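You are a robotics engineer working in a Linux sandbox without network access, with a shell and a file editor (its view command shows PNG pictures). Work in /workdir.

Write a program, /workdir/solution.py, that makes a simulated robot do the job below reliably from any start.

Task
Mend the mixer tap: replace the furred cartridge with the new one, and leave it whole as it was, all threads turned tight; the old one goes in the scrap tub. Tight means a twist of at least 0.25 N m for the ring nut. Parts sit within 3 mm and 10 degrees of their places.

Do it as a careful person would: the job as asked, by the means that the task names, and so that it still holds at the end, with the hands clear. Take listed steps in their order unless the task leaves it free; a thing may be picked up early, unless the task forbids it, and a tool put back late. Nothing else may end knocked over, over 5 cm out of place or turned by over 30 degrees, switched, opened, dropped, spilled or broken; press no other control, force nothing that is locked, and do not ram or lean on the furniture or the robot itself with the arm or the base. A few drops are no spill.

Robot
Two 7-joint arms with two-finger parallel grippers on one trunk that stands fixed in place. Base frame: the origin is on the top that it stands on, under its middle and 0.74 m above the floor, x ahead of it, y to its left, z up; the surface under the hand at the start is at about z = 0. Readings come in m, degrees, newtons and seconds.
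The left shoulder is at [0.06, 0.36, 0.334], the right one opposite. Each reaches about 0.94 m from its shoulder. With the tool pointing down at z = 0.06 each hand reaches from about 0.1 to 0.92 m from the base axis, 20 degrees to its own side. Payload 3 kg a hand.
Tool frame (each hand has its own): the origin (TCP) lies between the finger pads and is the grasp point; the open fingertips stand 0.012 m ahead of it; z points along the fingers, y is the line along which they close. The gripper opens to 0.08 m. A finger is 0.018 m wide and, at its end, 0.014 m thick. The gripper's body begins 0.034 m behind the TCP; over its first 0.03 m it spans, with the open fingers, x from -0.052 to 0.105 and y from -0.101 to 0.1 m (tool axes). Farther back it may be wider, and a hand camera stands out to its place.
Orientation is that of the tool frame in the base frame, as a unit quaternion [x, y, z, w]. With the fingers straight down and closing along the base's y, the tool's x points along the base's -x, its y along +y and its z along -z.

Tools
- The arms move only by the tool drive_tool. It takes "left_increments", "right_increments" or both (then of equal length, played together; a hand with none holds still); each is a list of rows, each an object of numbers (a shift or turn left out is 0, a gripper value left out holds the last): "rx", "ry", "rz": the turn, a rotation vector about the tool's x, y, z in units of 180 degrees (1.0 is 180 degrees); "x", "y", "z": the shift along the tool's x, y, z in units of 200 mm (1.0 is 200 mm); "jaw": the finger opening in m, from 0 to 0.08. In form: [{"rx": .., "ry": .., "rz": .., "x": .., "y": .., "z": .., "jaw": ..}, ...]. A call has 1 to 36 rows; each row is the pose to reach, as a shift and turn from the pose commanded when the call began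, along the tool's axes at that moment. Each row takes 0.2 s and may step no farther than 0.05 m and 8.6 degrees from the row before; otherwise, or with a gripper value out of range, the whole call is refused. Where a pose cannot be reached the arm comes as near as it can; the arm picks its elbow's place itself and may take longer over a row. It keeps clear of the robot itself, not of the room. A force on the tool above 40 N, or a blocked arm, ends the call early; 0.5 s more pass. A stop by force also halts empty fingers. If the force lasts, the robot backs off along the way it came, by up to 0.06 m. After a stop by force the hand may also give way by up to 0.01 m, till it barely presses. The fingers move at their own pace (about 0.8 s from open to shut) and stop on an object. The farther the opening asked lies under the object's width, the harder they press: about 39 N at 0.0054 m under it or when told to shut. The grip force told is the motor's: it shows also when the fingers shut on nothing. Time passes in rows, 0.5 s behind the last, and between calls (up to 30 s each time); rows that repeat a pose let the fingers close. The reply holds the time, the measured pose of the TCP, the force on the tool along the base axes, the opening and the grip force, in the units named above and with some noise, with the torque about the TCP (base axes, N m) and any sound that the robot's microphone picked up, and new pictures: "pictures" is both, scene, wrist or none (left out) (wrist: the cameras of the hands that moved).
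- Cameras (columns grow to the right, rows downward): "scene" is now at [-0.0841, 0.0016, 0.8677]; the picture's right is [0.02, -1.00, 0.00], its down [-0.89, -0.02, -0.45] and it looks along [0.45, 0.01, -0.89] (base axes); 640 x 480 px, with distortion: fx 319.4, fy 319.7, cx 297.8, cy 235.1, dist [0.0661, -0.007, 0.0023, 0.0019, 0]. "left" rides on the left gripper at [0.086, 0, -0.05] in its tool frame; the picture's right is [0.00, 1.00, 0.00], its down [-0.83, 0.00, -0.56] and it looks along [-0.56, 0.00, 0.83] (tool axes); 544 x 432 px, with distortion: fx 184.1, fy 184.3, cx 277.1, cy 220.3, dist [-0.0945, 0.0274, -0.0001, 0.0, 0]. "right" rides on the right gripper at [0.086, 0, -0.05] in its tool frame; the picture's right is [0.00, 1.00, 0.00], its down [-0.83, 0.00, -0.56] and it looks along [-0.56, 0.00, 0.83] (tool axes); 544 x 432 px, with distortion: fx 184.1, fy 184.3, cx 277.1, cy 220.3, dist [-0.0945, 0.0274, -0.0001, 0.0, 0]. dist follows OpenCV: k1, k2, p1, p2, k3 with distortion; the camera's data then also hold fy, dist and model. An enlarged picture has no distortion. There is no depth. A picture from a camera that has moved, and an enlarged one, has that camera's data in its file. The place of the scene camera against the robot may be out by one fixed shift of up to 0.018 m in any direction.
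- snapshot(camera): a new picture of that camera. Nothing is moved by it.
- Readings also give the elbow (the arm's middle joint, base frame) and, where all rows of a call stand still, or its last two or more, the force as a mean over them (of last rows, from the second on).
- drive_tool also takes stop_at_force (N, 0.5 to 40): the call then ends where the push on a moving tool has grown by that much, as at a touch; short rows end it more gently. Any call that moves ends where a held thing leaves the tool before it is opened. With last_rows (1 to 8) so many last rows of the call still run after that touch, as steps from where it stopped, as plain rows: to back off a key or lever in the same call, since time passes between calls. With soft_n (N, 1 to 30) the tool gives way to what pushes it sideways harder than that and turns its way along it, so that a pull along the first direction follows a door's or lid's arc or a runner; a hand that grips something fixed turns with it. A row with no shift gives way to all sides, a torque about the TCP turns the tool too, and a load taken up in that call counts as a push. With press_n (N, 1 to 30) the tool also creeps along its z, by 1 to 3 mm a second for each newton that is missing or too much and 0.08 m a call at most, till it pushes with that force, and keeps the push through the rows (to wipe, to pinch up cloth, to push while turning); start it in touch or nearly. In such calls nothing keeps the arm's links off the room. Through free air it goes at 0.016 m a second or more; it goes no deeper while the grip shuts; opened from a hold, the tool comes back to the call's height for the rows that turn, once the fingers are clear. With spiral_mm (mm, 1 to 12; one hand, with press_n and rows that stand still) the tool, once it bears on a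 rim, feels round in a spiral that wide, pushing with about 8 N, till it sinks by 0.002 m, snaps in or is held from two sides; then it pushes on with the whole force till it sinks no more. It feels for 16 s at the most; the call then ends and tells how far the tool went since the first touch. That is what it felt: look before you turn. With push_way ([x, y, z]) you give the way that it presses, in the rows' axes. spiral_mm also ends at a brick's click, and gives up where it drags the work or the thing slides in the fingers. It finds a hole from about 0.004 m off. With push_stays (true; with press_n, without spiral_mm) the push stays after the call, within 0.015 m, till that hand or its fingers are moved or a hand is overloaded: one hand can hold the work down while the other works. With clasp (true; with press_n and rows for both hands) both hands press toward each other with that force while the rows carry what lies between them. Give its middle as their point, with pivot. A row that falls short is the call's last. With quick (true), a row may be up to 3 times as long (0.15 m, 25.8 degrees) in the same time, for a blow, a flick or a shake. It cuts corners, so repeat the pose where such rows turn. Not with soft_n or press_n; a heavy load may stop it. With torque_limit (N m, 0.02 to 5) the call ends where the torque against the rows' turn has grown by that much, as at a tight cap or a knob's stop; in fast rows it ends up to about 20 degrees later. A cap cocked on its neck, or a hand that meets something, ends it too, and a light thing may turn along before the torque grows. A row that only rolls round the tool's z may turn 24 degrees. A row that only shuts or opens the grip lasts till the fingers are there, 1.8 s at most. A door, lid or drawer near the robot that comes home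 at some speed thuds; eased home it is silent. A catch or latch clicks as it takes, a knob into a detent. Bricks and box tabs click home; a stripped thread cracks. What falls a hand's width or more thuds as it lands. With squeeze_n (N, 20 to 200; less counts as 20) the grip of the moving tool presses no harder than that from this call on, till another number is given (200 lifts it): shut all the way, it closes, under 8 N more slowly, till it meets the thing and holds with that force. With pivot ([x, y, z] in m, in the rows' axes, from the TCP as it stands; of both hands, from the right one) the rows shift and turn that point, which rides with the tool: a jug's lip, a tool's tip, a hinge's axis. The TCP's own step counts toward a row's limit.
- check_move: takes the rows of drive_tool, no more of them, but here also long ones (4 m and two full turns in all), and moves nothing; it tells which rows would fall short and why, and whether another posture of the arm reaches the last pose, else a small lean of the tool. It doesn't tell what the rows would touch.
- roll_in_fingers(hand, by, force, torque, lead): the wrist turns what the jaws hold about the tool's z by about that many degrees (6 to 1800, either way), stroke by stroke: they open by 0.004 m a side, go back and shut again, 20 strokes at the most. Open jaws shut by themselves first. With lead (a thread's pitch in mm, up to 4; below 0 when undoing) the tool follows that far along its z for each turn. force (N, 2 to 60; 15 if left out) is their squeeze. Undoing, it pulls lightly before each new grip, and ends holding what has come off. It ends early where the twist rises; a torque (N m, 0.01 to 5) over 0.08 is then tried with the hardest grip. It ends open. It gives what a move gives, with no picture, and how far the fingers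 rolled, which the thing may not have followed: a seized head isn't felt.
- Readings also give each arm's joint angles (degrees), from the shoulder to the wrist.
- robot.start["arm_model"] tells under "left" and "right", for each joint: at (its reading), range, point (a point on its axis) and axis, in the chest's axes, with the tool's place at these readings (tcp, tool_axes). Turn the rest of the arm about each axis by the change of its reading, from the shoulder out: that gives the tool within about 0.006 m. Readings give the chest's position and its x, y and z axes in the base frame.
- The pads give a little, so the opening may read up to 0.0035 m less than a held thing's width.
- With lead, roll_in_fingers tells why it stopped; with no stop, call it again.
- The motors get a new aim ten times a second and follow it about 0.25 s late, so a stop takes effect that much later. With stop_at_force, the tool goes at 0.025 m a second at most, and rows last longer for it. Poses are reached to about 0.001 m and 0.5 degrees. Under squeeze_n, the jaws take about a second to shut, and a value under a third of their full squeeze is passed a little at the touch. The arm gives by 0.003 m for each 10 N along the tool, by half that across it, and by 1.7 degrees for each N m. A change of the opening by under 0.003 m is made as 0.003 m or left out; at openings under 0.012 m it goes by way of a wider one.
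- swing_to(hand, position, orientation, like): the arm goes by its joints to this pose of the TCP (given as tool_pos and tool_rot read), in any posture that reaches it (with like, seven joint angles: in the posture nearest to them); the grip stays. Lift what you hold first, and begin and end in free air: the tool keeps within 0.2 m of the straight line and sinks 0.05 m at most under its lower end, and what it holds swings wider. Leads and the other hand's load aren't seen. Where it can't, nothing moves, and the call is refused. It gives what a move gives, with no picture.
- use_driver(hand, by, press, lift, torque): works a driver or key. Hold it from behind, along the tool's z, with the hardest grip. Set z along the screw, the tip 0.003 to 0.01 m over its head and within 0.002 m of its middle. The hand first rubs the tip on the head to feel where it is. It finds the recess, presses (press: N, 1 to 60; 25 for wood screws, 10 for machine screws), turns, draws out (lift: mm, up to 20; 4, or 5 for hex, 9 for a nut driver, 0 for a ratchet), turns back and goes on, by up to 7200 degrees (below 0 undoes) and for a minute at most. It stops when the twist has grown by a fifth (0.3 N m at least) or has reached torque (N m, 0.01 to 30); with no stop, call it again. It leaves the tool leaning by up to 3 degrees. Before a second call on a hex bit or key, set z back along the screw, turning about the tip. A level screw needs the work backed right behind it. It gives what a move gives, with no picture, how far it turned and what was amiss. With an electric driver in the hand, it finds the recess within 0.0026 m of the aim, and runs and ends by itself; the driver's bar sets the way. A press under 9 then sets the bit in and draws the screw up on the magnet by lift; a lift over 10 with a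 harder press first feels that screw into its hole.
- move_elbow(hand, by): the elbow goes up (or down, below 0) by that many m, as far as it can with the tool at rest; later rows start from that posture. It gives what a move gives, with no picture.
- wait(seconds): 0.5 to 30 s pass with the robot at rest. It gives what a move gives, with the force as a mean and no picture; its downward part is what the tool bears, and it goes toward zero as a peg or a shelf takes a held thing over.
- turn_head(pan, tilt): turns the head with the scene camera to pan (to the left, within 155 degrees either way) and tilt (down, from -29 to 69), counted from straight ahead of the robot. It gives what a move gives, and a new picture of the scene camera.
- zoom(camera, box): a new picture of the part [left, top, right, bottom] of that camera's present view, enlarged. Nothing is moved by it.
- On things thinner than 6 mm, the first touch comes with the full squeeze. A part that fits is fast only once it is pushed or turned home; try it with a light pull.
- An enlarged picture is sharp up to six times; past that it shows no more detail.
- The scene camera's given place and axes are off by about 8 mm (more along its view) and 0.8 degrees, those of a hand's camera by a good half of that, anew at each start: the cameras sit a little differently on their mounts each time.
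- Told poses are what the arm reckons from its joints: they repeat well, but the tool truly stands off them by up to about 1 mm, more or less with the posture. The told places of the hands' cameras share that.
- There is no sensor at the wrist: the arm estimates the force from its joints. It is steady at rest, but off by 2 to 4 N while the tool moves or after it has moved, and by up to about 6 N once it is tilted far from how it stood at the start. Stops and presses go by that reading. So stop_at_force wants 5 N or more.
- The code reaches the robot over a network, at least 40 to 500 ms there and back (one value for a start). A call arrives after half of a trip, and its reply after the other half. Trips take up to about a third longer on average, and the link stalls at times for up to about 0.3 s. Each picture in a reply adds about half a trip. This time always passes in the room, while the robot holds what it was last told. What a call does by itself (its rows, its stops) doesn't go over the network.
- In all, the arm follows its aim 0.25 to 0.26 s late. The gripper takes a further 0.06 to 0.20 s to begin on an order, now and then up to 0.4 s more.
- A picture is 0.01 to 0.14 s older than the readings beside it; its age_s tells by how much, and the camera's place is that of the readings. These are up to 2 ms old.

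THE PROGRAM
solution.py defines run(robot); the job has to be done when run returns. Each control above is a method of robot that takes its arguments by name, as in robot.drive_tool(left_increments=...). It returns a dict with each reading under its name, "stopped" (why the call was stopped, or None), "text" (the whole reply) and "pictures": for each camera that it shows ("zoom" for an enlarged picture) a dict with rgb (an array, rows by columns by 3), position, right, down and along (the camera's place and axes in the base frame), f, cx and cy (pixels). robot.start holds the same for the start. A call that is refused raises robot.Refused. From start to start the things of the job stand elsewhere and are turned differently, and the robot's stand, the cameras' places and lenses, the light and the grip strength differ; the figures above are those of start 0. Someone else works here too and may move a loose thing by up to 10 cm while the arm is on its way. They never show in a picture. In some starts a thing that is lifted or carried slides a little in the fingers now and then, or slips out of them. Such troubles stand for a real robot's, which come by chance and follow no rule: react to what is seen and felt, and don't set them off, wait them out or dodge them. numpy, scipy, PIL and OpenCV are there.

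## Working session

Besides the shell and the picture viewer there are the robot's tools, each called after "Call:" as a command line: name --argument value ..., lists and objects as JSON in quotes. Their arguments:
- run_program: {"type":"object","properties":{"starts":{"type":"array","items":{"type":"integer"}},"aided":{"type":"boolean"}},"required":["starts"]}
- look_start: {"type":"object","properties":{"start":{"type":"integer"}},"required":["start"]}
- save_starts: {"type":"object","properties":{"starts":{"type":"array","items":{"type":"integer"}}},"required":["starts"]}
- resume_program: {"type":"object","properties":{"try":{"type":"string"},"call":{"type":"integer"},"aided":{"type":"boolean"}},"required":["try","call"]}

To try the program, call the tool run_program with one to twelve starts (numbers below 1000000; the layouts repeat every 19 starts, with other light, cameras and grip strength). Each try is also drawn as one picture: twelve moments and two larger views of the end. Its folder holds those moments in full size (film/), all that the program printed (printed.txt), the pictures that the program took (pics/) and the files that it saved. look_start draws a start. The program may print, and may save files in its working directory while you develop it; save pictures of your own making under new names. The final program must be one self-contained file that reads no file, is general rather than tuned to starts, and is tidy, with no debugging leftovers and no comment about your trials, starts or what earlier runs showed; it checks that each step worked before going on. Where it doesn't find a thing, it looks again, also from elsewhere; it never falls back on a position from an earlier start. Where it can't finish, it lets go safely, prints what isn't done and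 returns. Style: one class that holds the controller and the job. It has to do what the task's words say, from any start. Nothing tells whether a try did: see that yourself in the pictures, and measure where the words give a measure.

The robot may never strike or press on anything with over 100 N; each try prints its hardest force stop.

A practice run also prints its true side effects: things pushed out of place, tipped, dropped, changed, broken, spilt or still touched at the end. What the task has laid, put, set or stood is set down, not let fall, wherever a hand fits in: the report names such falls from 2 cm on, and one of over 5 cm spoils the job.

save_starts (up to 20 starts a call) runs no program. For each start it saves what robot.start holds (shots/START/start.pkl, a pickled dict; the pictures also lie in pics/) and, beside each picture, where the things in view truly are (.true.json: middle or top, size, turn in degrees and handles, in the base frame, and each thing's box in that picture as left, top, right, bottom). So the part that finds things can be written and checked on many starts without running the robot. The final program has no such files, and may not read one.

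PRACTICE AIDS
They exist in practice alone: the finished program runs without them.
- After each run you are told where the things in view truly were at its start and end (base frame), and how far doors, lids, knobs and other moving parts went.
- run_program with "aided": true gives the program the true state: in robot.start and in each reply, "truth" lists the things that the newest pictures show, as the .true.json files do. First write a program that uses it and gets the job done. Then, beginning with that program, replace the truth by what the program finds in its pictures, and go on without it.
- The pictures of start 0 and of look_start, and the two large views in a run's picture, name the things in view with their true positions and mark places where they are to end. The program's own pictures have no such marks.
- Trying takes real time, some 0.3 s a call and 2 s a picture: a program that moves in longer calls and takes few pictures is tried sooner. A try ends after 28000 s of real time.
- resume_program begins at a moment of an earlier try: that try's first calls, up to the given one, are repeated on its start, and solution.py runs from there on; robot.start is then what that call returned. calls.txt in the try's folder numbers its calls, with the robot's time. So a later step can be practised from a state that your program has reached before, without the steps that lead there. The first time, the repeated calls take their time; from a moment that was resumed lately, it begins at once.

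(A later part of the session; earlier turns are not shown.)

```bash
cd /workdir; sed -n 1,520p src/tap.py
```

```text
"""Replaces the cartridge of a mixer tap.

The right arm does the work. Lengths are in m and angles in degrees, save in SHAPES (mm). A place is a 4 x 4 frame;
a part's frame lies in its foot, on its axis, with lug or lever toward -x. A pose of the hand is
[x, y, z, yaw, lean], where lean turns it about the level line along which the fingers close.
"""
from functools import lru_cache

import cv2
import numpy as np
from scipy import ndimage
from scipy.optimize import least_squares
from scipy.spatial import ConvexHull
from scipy.spatial.transform import Rotation


# ---------------------------------------------------------------- geometry

def frame(position=(0, 0, 0), yaw=0.0, pitch=0.0):
    place = np.eye(4)
    place[:3, :3] = Rotation.from_euler('ZY', [yaw, pitch], degrees=True).as_matrix()
    place[:3, 3] = position
    return place


def nudge(shift, turn):
    place = frame(shift)
    place[:3, :3] = Rotation.from_rotvec(turn).as_matrix()
    return place


def tool_frame(pose):
    return frame(pose[:3], pose[3], 180 + pose[4])


def apply(place, points):
    return np.asarray(points) @ place[:3, :3].T + place[:3, 3]


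def within(place, points):
    return (np.asarray(points) - place[:3, 3]) @ place[:3, :3]


def wrap(angle, period=360):
    return (angle + period / 2) % period - period / 2


def yaw_of(place):
    return np.degrees(np.arctan2(-place[0, 1], place[1, 1]))


def tilt_of(place):
    return np.degrees(np.arccos(np.clip(place[2, 2], -1, 1)))


def bearing(position):
    return np.degrees(np.arctan2(position[1] - SHOULDER[1], position[0] - SHOULDER[0]))


def pose_of(place, near=None):
    """The pose of a tool frame, with its yaw wound to the middle of the wrist's range, or to near."""
    yaw = yaw_of(place)
    along = within(frame(yaw=yaw), place[:3, 2])
    near = bearing(place[:3, 3]) + 58 if near is None else near
    return np.r_[place[:3, 3], near + wrap(yaw - near), np.degrees(np.arctan2(-along[0], -along[2]))]


def raised(pose, by):
    return np.asarray(pose) + [0, 0, by, 0, 0]


def grid(*axes):
    return np.stack(np.meshgrid(*axes, indexing='ij'), -1).reshape(-1, len(axes))


def span(half, step):
    return np.arange(-round(half / step), round(half / step) + 1) * step


def between(start, goals, step, turn):
    """Poses that lead through the goals in even steps."""
    poses = []
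    for goal in goals:
        change = np.asarray(goal) - start
        count = max(1, int(np.ceil(max(np.linalg.norm(change[:3]) / step, np.hypot(*change[3:]) / turn) - 1e-6)))
        poses += [start + change * (i + 1) / count for i in range(count)]
        start = poses[-1]
    return poses


def increments(base, poses, jaw=None):
    """Rows for drive_tool that lead from the tool frame base through the poses."""
    rows, last = [], np.zeros(3)
    for pose in poses:
        step = np.linalg.inv(base) @ tool_frame(pose)
        turn = Rotation.from_matrix(step[:3, :3]).as_rotvec() / np.pi
        around = turn - 2 * turn / max(np.linalg.norm(turn), 1e-9)
        last = min(turn, around, key=lambda option: np.linalg.norm(option - last))
        rows.append(dict(zip(('x', 'y', 'z', 'rx', 'ry', 'rz'), map(float, np.r_[step[:3, 3] / 0.2, last]))))
        if jaw is not None:
            rows[-1]['jaw'] = float(jaw)
    return rows


# ---------------------------------------------------------------- the robot and the things

def lathe(*profile, x=0.0, y=0.0):
    return [(x + r * np.cos(angle), y + r * np.sin(angle), z) for r, z in profile for angle in np.radians(range(0, 360, 10))]


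def prism(*profile):
    return [(i * half, j * half, z) for half, z in profile for i in (-1, 1) for j in (-1, 1)]


def slab(half, *profile):
    return [(x, side * half, z) for x, z in profile for side in (-1, 1)]


def cartridge(body, neck):
    return [(body, lathe((17.4, 0), (17.4, 40), (16.7, 41.8))),
            (neck, lathe((12.5, 41.8), (12.5, 56.5), (11.5, 58))),
            (neck, prism((4.5, 58), (4.5, 76.5), (3.5, 79))),
            ('dark', slab(3.5, (-16.5, 31.8), (-20.1, 31.8), (-20.1, 39.5), (-16.5, 39.5)))]


# Each part is a list of convex solids with their tones; a solid with no tone is a hollow in the others.
SHAPES = {
    'old cartridge': cartridge('furred', 'furred'),
    'new cartridge': cartridge('blue', 'white'),
    'nut': [('brass', lathe((24.3, 0), (24.3, 14.5))),
            (None, lathe((20.6, 0), (20.6, 11.5))), (None, lathe((13, 11.5), (13, 14.5)))],
    'dome': [('chrome', lathe((27.8, 0), (27.9, 26.2), (25, 31.1), (15.4, 34))),
             (None, lathe((25.8, 0), (25.8, 27), (15.3, 34)))],
    'ring': [('red', lathe((12.2, 0), (12.2, 10))),
             (None, lathe((7.85, 0), (6.65, 1.2))), (None, lathe((6.65, 1.2), (6.65, 10)))],
    'adapter': [('white', prism((7.35, 0), (7.35, 11.6))), ('white', prism((7.45, 11.6), (7.45, 13.4), (6.4, 16))),
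                (None, prism((4.7, 0), (4.7, 11)))],
    'handle': [('chrome', lathe((23, 0), (23, 28), (20, 31))),
               ('chrome', slab(8, (-19, 30), (-19, 21), (-95, 28), (-95, 35))),
               ('red', lathe((2.5, 31), (2.5, 31.1), x=-8, y=4)), ('blue', lathe((2.5, 31), (2.5, 31.1), x=-8, y=-4)),
               (None, lathe((13, 0), (9, 7)))],
}

# seat: height of the foot on the tap; grip, waist: height over the foot at which it is held, upright and fallen;
# proud: how far over its seat it may first bear; period: the turn after which it looks the same (0: round);
# sway: how far off its foot, and off its side, it may be let go.
CARTRIDGE = dict(seat=0.0953, height=0.079, width=0.0238, grip=0.058, waist=0.051, proud=0.004, period=360, sway=(13, 12))
PARTS = {
    'old cartridge': CARTRIDGE,
    'new cartridge': CARTRIDGE,
    'nut': dict(seat=0.1268, height=0.0145, width=0.048, grip=0.015, waist=0.007, proud=0.01, period=0, sway=(44, 4)),
    'dome': dict(seat=0.118, height=0.034, width=0.0548, grip=0.025, waist=0.014, proud=0.006, period=0, sway=(32, 12)),
    'ring': dict(seat=0.153, height=0.01, width=0.024, grip=0.013, waist=0.005, proud=0.003, period=0, sway=(44, 15)),
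    'adapter': dict(seat=0.163, height=0.016, width=0.0146, grip=0.016, waist=0.008, proud=0.0095, period=90, sway=(25, 20)),
    'handle': dict(seat=0.156, height=0.031, width=0.0458, grip=0.02, waist=0.003, proud=0.007, period=360, sway=(16, 12)),
}
COVERS = ['nut', 'dome', 'ring', 'adapter', 'handle']

# The other things, as boxes (x from, x to, y from, y to, bottom, top) in their own frames.
FIXTURES = {
    'tap': [(-0.051, 0.051, -0.066, 0.066, 0, 0.036), (-0.014, 0.014, -0.087, 0.087, 0, 0.03),
            (-0.124, 0, -0.015, 0.015, 0.05, 0.097), (-0.028, 0.028, -0.028, 0.028, 0, 0.118),
            (-0.022, 0.022, -0.022, 0.022, 0, 0.135)],
    'tub': [(-0.066, -0.058, -0.066, 0.066, 0, 0.04), (0.058, 0.066, -0.066, 0.066, 0, 0.04),
            (-0.066, 0.066, -0.066, -0.058, 0, 0.04), (-0.066, 0.066, 0.058, 0.066, 0, 0.04)],
    'leaflet': [(-0.0965 + 0.134 * (i / 12) ** 1.5, 0.1, -0.21, 0.21, 0, 0.265 * ((i + 1) / 12) ** 1.5) for i in range(12)],
    'wall': [(0, 1, -2, 2, 0, 2)],
}

SHOULDER, LEFT_SHOULDER = np.array([0.06, -0.36]), np.array([0.06, 0.36])
MOUNT = np.array([[0, -0.8268, -0.5625, 0.0862], [1, 0, 0, 0], [0, -0.5625, 0.8268, -0.05], [0, 0, 0, 1]])
FINGERTIPS = np.array([(-0.009, 0, 0.012), (0.009, 0, 0.012)])
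HEELS = np.array([(-0.052, 0, -0.0445), (0.105, 0, -0.043)])
BODY = np.r_[grid(span(0.032, 0.016), np.linspace(-0.101, 0.101, 15), [-0.034]),
             grid(np.linspace(-0.052, 0.105, 12), span(0.025, 0.025), [-0.034]),
             grid([-0.052, 0.052, 0.105], [-0.04, 0.04], [-0.1]), grid([-0.032, 0.032], [-0.101, 0.101], [-0.1]),
             grid(span(0.065, 0.065), span(0.065, 0.065), [-0.14, -0.22, -0.3])]
FOREARM = np.array([(0.16 * np.cos(angle), 0.16 * np.sin(angle), z)
                    for angle in np.radians(range(110, 251, 20)) for z in (0, 0.08)])

CELL = 0.005
CELLS = grid(0.42 + span(0.38, CELL), span(0.56, CELL), [0]).reshape(153, -1, 3)
OUTLOOKS = [(0.3, -0.22), (0.3, 0.08), (0.44, -0.08), (0.32, 0.26), (0.24, -0.06), (0.5, -0.3), (0.45, 0.24)]

FREE = np.eye(6)
LEVEL = FREE[[0, 1, 5]]
FAINT, FAIR, GOOD, SURE = 0.33, 0.42, 0.52, 0.65


@lru_cache(maxsize=None)
def model(name):
    """A part's solids (sign, planes), its edge points (point, way, the normals on both sides) and toned points."""
    hulls = [(tone, ConvexHull(np.array(solid) / 1000)) for tone, solid in SHAPES[name]]
    solids = [(1 if tone else -1, np.unique(hull.equations.round(7), axis=0)) for tone, hull in hulls]
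    edges, spots = [], []
    chance = np.random.default_rng(0)
    for tone, hull in hulls:
        normals, triangles = hull.equations[:, :3], hull.points[hull.simplices]
        for (one, corner), other in np.ndenumerate(hull.neighbors):
            start, end = np.delete(triangles[one], corner, 0)
            mouth = start[2] == end[2] and not 1e-6 < start[2] < PARTS[name]['height'] - 1e-6
            if other > one and normals[one] @ normals[other] < 0.9999 and (tone or mouth):
                length = np.linalg.norm(end - start)
                count = int(length / 0.0015 + chance.random())
                sides = normals[one], normals[other] if tone else -normals[one]
                edges += [(start + (end - start) * (i + 0.5) / count, (end - start) / length, *sides) for i in range(count)]
        if tone:
            area = np.linalg.norm(np.cross(triangles[:, 1] - triangles[:, 0], triangles[:, 2] - triangles[:, 0]), axis=1)
            picked = triangles[chance.choice(len(area), 120, p=area / area.sum())]
            points = (chance.dirichlet([1, 1, 1], 120)[..., None] * picked).sum(1)
            for planes in (planes for sign, planes in solids if sign < 0):
                points = points[(points @ planes[:, :3].T + planes[:, 3]).max(1) > 0.0003]
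            spots.append((tone, points))
    return solids, np.array(edges), spots


@lru_cache(maxsize=None)
def outline(name):
    """Points that trace a part's outside."""
    solids = [np.array(solid) / 1000 for tone, solid in SHAPES[name] if tone]
    return np.concatenate([solid[::3] if len(solid) > 30 else np.linspace(solid, solid[::-1], 4).reshape(-1, 3)
                           for solid in solids])


def centre_of(name, place):
    return apply(place, (0, 0, PARTS[name]['height'] / 2))


def turned(name, place, turn):
    """The place turned about the part's centre by a rotation vector in degrees."""
    centre = centre_of(name, place)
    return nudge(centre, np.radians(turn)) @ frame(-centre) @ place


def box_round(name, place):
    """An upright box round a part, and its frame."""
    points = apply(place, outline(name))
    middle, sides, yaw = cv2.minAreaRect((points[:, :2] * 1000).astype(np.float32))
    x, y = np.array(sides) / 2000
    return frame(np.r_[middle, 0] / 1000, yaw), (-x, x, -y, y, points[:, 2].min(), points[:, 2].max())


def rests(name, point):
    """The places in which a part can lie still on a level top at a point, grouped by attitude."""
    attitudes = [(0, 0), (90, 0)] if PARTS[name] is CARTRIDGE else [(0, 0), (180, 0), (90, 0)]
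    if name == 'handle':
        attitudes = [(0, 0), (-21.5, 0), (178, 0), (90, 99), (90, -99)]
    groups = []
    for pitch, spin in attitudes:
        yaws = range(0, 360 if pitch == 90 else PARTS[name]['period'] or 1, 6 if name == 'handle' else 10)
        places = [frame(yaw=yaw, pitch=pitch) @ frame(yaw=spin) for yaw in yaws]
        lowest = apply(places[0], outline(name))[:, 2].min()
        groups.append([frame(point - np.r_[centre_of(name, place)[:2], lowest]) @ place for place in places])
    return groups


def squeezed(name, grasp):
    """A part's place in the tool frame once the fingers have squared it, by its sides or its ends, and their opening."""
    axis, by_ends = grasp[:3, 2], abs(grasp[1, 2]) > 0.72
    square = axis * ([0, 1, 0] if by_ends else [1, 0, 1])
    held_at = apply(grasp, (0, 0, PARTS[name]['height'] / 2 if by_ends else PARTS[name]['waist']))
    turn = Rotation.align_vectors([square], [axis])[0].as_rotvec()
    return nudge(held_at * [1, 0, 1], turn) @ frame(-held_at) @ grasp, PARTS[name]['height' if by_ends else 'width']


def landing(name, grasp):
    """How to set a held part down as nearly upright as the hand can lean: the hand's lean and height over the top,
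    the quarter turns that the part then still lacks, and a cost. The old cartridge is laid as it comes."""
    leans = np.arange(-33, 72, 3) + np.degrees(np.arctan2(grasp[0, 2], -grasp[2, 2])) % 3
    ups = np.c_[np.sin(np.radians(leans)), 0 * leans, -np.cos(np.radians(leans))]
    heights = -(ups @ np.r_[apply(grasp, outline(name)), FINGERTIPS].T).min(1)
    tilts = np.degrees(np.arccos(np.clip(ups @ grasp[:3, 2], -1, 1)))
    lacking = np.round(tilts / 90)
    off = abs(tilts - np.where(lacking == 1, 86, 90 * lacking))
    costs = abs(leans) / 2 + off + 1000 * (heights + ups @ centre_of(name, grasp)) + 300 * lacking * (name != 'old cartridge')
    costs += 1000 * (off > np.where(lacking == 0, *PARTS[name]['sway'])) + 1e4 * (heights + (ups @ HEELS.T).min(1) < 0.002)
    best = costs.argmin()
    return leans[best], heights[best], lacking[best], costs[best]


def at_ease(pose):
    """Whether the wrist is within its turn and not cramped against the shoulder."""
    wrist = apply(tool_frame(pose), (0, 0, -0.21))
    return -86 < pose[3] - bearing(pose) < 200 and np.linalg.norm(wrist[:2] - SHOULDER) > 0.3


# ---------------------------------------------------------------- pictures

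def as_picture(shot, camera=None):
    if camera is None:
        camera = frame(shot['position'])
        camera[:3, :3] = np.array([shot['right'], shot['down'], shot['along']]).T
    return dict(rgb=shot['rgb'], camera=camera, focal=np.array([shot['f'], shot.get('fy', shot['f'])]),
                middle=np.array([shot['cx'], shot['cy']]), dist=shot.get('dist'))


def project(picture, points):
    seen = within(picture['camera'], points)
    flat = seen[..., :2] / np.maximum(seen[..., 2:], 1e-3)
    if picture['dist'] is not None:
        square = np.minimum((flat ** 2).sum(-1, keepdims=True), 4)
        flat = flat * (1 + picture['dist'][0] * square + picture['dist'][1] * square ** 2)
    return flat * picture['focal'] + picture['middle']


def scale_at(picture, place):
    """Pixels per m at a place."""
    return picture['focal'][0] / max(within(picture['camera'], place[:3, 3])[2], 0.03)


def sample(image, pixels):
    """The image's values at the pixels; zero outside it."""
    flat = pixels.reshape(-1, 2).clip(-9, 9999).astype(np.float32)
    values = cv2.remap(image, np.pad(flat, ((0, 1024 - len(flat) % 1024), (0, 0))).reshape(-1, 1024, 2), None, cv2.INTER_LINEAR)
    return values.reshape(-1, *image.shape[2:])[:len(flat)].reshape(pixels.shape[:-1] + image.shape[2:])


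def ramp(value, zero, one):
    return np.clip((value - zero) / (one - zero), 0, 1).astype(np.float32)


def light_of(picture):
    return np.log(cv2.GaussianBlur(picture['rgb'].astype(np.float32), (0, 0), 0.8) + 8)


def table_colour(picture):
    seen = sample(light_of(picture), project(picture, grid(np.arange(0.12, 0.42, 0.01), span(0.3, 0.01), [0])))
    return np.median(seen[seen[:, 0] > 0], 0)


def tones(picture):
    """How well each pixel fits each tone, judged against the table's colour, which takes out the camera's cast."""
    if 'tones' not in picture:
        red, green, blue = np.moveaxis(light_of(picture) - picture['table'], -1, 0)
        warm, cool = red - green, blue - red
        neutral = ramp(cool, 0.04, 0.09) * ramp(cool, 0.4, 0.3)
        grain = cv2.blur(abs(green - cv2.GaussianBlur(green, (0, 0), 2)), (3, 3))
        mottle = np.sqrt(cv2.cornerMinEigenVal(cv2.GaussianBlur(green, (0, 0), 1), 13).clip(0))
        picture['tones'] = dict(
            table=ramp(abs(cool), 0.09, 0.04),
            bare=ramp(abs(cool), 0.11, 0.06) * ramp(abs(warm), 0.09, 0.05) * ramp(green, -1.1, -0.8) * ramp(grain, 0.05, 0.025),
            wood=ramp(warm, 0.06, 0.14) * ramp(green - blue, 0.02, 0.08) * ramp(warm, 0.5, 0.35),
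            grey=ramp(cool, 0.09, 0.15) * ramp(cool, 0.4, 0.3) * ramp(green, -0.05, -0.25),
            pale=ramp(cool, 0.04, 0.09),
            blue=ramp(cool, 0.25, 0.45),
            red=ramp(warm, 0.35, 0.55),
            dark=ramp(green, -0.5, -0.8),
            brass=ramp(cool, -0.4, -0.6) * ramp(warm, 0.45, 0.3),
            white=ramp(cool - 0.15 * green.clip(None, 0), 0.04, 0.09) * ramp(cool, 0.4, 0.3) * ramp(green, -0.7, -0.45),
            chrome=np.maximum(neutral, 0.4 * ramp(abs(cool), 0.1, 0.05)),
            furred=ramp(mottle, 0.008, 0.02) * ramp(cv2.blur(warm, (9, 9)), -0.015, 0.015) * ramp(warm, 0.3, 0.2))
    return picture['tones']


def template(name):
    """Where a large thing shows which tone: (tone, points, weight)."""
    def rim(x, y, z):
        return np.r_[grid([-x, x], span(y, y / 4), [z]), grid(span(x, x / 4), [-y, y], [z])]

    def page(ups, acrosses):
        return np.array([(-0.0965 + 0.134 * up, across, 0.265 * up) for up in ups for across in acrosses])

    if name == 'tub':
        return [('grey', rim(0.057, 0.057, 0.035), 0.4), ('grey', rim(0.035, 0.035, 0.02), 0.3), ('table', rim(0.082, 0.082, 0.02), 0.3)]
    if name == 'tap':
        return [('wood', rim(0.043, 0.058, 0.035), 0.5), ('wood', rim(0.03, 0.045, 0.035), 0.3), ('table', rim(0.068, 0.083, 0.02), 0.3)]
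    ups = np.linspace(0.1, 0.6, 8)
    return [('pale', np.r_[page([0.03], span(0.2, 0.02)), page(ups, [-0.2, 0.2])], 0.4),
            ('table', np.r_[grid([-0.105], span(0.2, 0.02), [0]), page(ups, [-0.22, 0.22])], 0.4),
            ('pale', page(np.linspace(0.1, 0.9, 6), np.linspace(-0.16, 0.16, 6)), 0.24)]


def spot(picture, name, centre, reach):
    """The best score and place of a large thing's template within reach of a centre."""
    place = frame(centre)
    coarse = (span(reach[0], 0.012), span(reach[1], 0.012), span(45, 5 if name == 'leaflet' else 15))
    for xs, ys, yaws in (coarse, (span(0.021, 0.003), span(0.021, 0.003), span(9, 1.5))):
        centres, yaws = grid(xs, ys, [0]) + place[:3, 3], yaws + yaw_of(place)
        scores = np.array([sum(weight * sample(tones(picture)[tone], project(picture, centres[:, None] + apply(frame(yaw=yaw), points))).mean(1)
                               for tone, points, weight in template(name)) for yaw in yaws])
        turn, shift = np.unravel_index(scores.argmax(), scores.shape)
        place = frame(centres[shift], yaws[turn])
    return scores.max(), place


def in_sight(picture, name, place, points):
    """Which points of a part, given in its frame, are neither behind a solid of it nor sunk in the tap."""
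    eye = within(place, picture['camera'][:3, 3])
    x, y, z = within(picture['tap'], apply(place, points)).T
    clear = (np.hypot(x, y) > 0.0215) | (z > 0.134)
    covered = 0
    for sign, planes in model(name)[0]:
        slope = (eye - points) @ planes[:, :3].T + 1e-12
        cross = -(points @ planes[:, :3].T + planes[:, 3] + sign * 0.00003) / slope
        covered += sign * (np.where(slope > 0, cross, 1).min(1) - np.where(slope < 0, cross, 0).max(1).clip(0)).clip(0)
    return clear & (covered <= 0)


def contours(picture, name, place):
    """The edge points that a part would show, their pixels and their normals in the picture."""
    eye = within(place, picture['camera'][:3, 3])
    points, ways, one, other = model(name)[1].transpose(1, 0, 2)
    facing = [((eye - points) * normal).sum(1) > 0 for normal in (one, other)]
    shown = (facing[0] != facing[1]) | (facing[0] & ((one * other).sum(1) < 0.93))
    shown[shown] = in_sight(picture, name, place, points[shown])
    pixels = project(picture, apply(place, points[shown]))
    along = project(picture, apply(place, points[shown] + 0.0002 * ways[shown])) - pixels
    return apply(place, points[shown]), pixels, along[:, ::-1] * [1, -1] / (np.linalg.norm(along, axis=1, keepdims=True) + 1e-9)


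def edginess(picture, blur, pixels, normals):
    """1 where the picture, blurred by so many pixels, has an edge with that normal; -1 where it has one across it."""
    blur = max(0.9, round(blur, 1))
    if blur not in picture:
        light = cv2.GaussianBlur(np.log(picture['rgb'].astype(np.float32) + 20), (0, 0), blur)
        light += 1.5 * (light - light.mean(2, keepdims=True))
        dx, dy = (cv2.Sobel(light, -1, *order, scale=blur / 8) for order in ((1, 0), (0, 1)))
        xx, xy, yy = (dx * dx).sum(2), (dx * dy).sum(2), (dy * dy).sum(2)
        strongest = cv2.dilate(xx + yy, np.ones((2 * int(1.5 * blur) + 1,) * 2, np.uint8))
        picture[blur] = np.dstack([xx - yy, 2 * xy]) / (strongest + 0.025 ** 2)[..., None]
    x, y = normals.T
    return (sample(picture[blur], pixels) * np.c_[x * x - y * y, 2 * x * y]).sum(-1)


def tone_fit(picture, name, place, shifts=np.zeros((1, 3))):
    """How well the picture has a part's main tone and all its tones at a place, for each shift of it."""
    fits = {}
    for tone, points in model(name)[2]:
        points = apply(place, points[in_sight(picture, name, place, points)][:30])
        seen = sample(tones(picture)[tone], project(picture, points + shifts[:, None]))
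        fits.setdefault(tone, []).append((seen.sum(1) + 1.5) / (len(points) + 3))
    means = [np.mean(fit, 0) for fit in fits.values()]
    return means[0], np.mean(means, 0)


def edge_fit(picture, name, place):
    """The edge points that a part would show, their pixels, and how well the picture has an edge at each."""
    scale = scale_at(picture, place)
    points, pixels, normals = contours(picture, name, place)
    offsets = span(1, 1 / 3)[:, None, None] * max(0.0004 * scale, 1)
    edges = edginess(picture, 0.0002 * scale, pixels + offsets * normals, normals).max(0).clip(0)
    if name == 'old cartridge':  # its fur drowns its edges, but marks its outline
        one, other = (sample(tones(picture)['furred'], pixels + side * scale * normals) for side in (-0.003, 0.003))
        edges += 0.35 * abs(one - other)
    return points, pixels, edges


def mark_edges(picture, name, place):
    """How well the picture has an edge at each point of a small mark: a cartridge's lug, or the mouth in a part's foot."""
    points, _, edges = edge_fit(picture, name, place)
    x, y, z = within(place, points).T
    return edges[x < -0.0178 if PARTS[name] is CARTRIDGE else (z < 0.0001) & (np.hypot(x, y) < 0.46 * PARTS[name]['width'])]


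def quality(pictures, name, place):
    """How well the pictures show a part at a place, from 0 to about 1."""
    scores = []
    for picture in pictures:
        _, pixels, edges = edge_fit(picture, name, place)
        framed = ((pixels > 0) & (pixels < picture['rgb'].shape[1::-1])).all(1).sum()
        main, overall = np.ravel(tone_fit(picture, name, place))
        scores.append(edges.sum() / max(framed, 0.6 * len(pixels), 1) * 0.6 * (1 + min(overall, 0.9)) * min(0.3 + 2 * main, 1))
    return np.mean(scores)


def refine(pictures, name, place, freedoms):
    """Draws a part's edges onto those of the pictures along the freedoms (rows of shift and turn): score, place."""
    offsets = span(1, 1 / 12)
    stiffness = np.diag(np.where(freedoms[:, 3:].any(1), 0.004, 0.1) ** 2)
    for reach in (0.003, 0.002, 0.0012, 0.0007, 0.0007):
        centre, rows = centre_of(name, place), []
        for picture in pictures:
            scale = scale_at(picture, place)
            points, pixels, normals = contours(picture, name, place)
            profile = edginess(picture, 0.0002 * scale, pixels + offsets[:, None, None] * normals * reach * scale, normals)
            profile *= np.exp(-offsets ** 2 / 2)[:, None]
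            moved = np.array([project(picture, points + 1e-5 * (way[:3] + np.cross(way[3:], points - centre))) for way in freedoms])
            slopes = ((moved - pixels) * normals).sum(-1) / (1e-5 * scale)
            rows.append(np.r_[[offsets[profile.argmax(0)] * reach, profile.max(0).clip(0) ** 2], slopes])
        rows = np.hstack(rows)
        found, trust, slopes, step = rows[0], rows[1], rows[2:], np.zeros(len(freedoms))
        for _ in range(6):
            weight = trust / (1 + ((found - step @ slopes) / (0.35 * reach)) ** 2)
            step = np.linalg.solve(slopes * weight @ slopes.T + stiffness, slopes * weight @ found)
        shift, turn = np.split(step @ freedoms, 2)
        if not PARTS[name]['period']:
            turn -= place[:3, 2] * (turn @ place[:3, 2])
        place = frame(shift) @ turned(name, place, np.degrees(turn))
    return quality(pictures, name, place), place


def search(pictures, name, places, shifts, freedoms, count=4):
    """The best score and place among the places, each tried at all the shifts."""
    found = []
    for place in places:
        scores = 0
        for picture in pictures:
            points, _, normals = contours(picture, name, place)
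            some = slice(None, None, len(points) // 90 + 1)
            pixels = project(picture, points[some] + shifts[:, None])
            scores += edginess(picture, 0.0012 * scale_at(picture, places[0]), pixels, normals[some]).sum(1) / max(pixels.shape[1], 1)
            scores += 0.4 * tone_fit(picture, name, place, shifts)[1]
        for _ in range(3):
            best = scores.argmax()
            found.append((scores[best], frame(shifts[best]) @ place))
            scores[np.linalg.norm(shifts - shifts[best], axis=1) < 0.005] = -9
    found.sort(key=lambda fit: -fit[0])
    return best_of(refine(pictures, name, place, freedoms) for _, place in found[:count])


def best_of(fits, favourite=None):
    """The fit with the best score; a favourite yields only to a clearly better one."""
    best = max(fits, key=lambda fit: fit[0])
    return favourite if favourite and favourite[0] > best[0] - 0.04 else best


def by_mark(pictures, name, fit):
    """The fit, turned to where the part's small mark shows, if it has one."""
    score, place = fit
    if name in ('nut', 'ring', 'adapter'):
```

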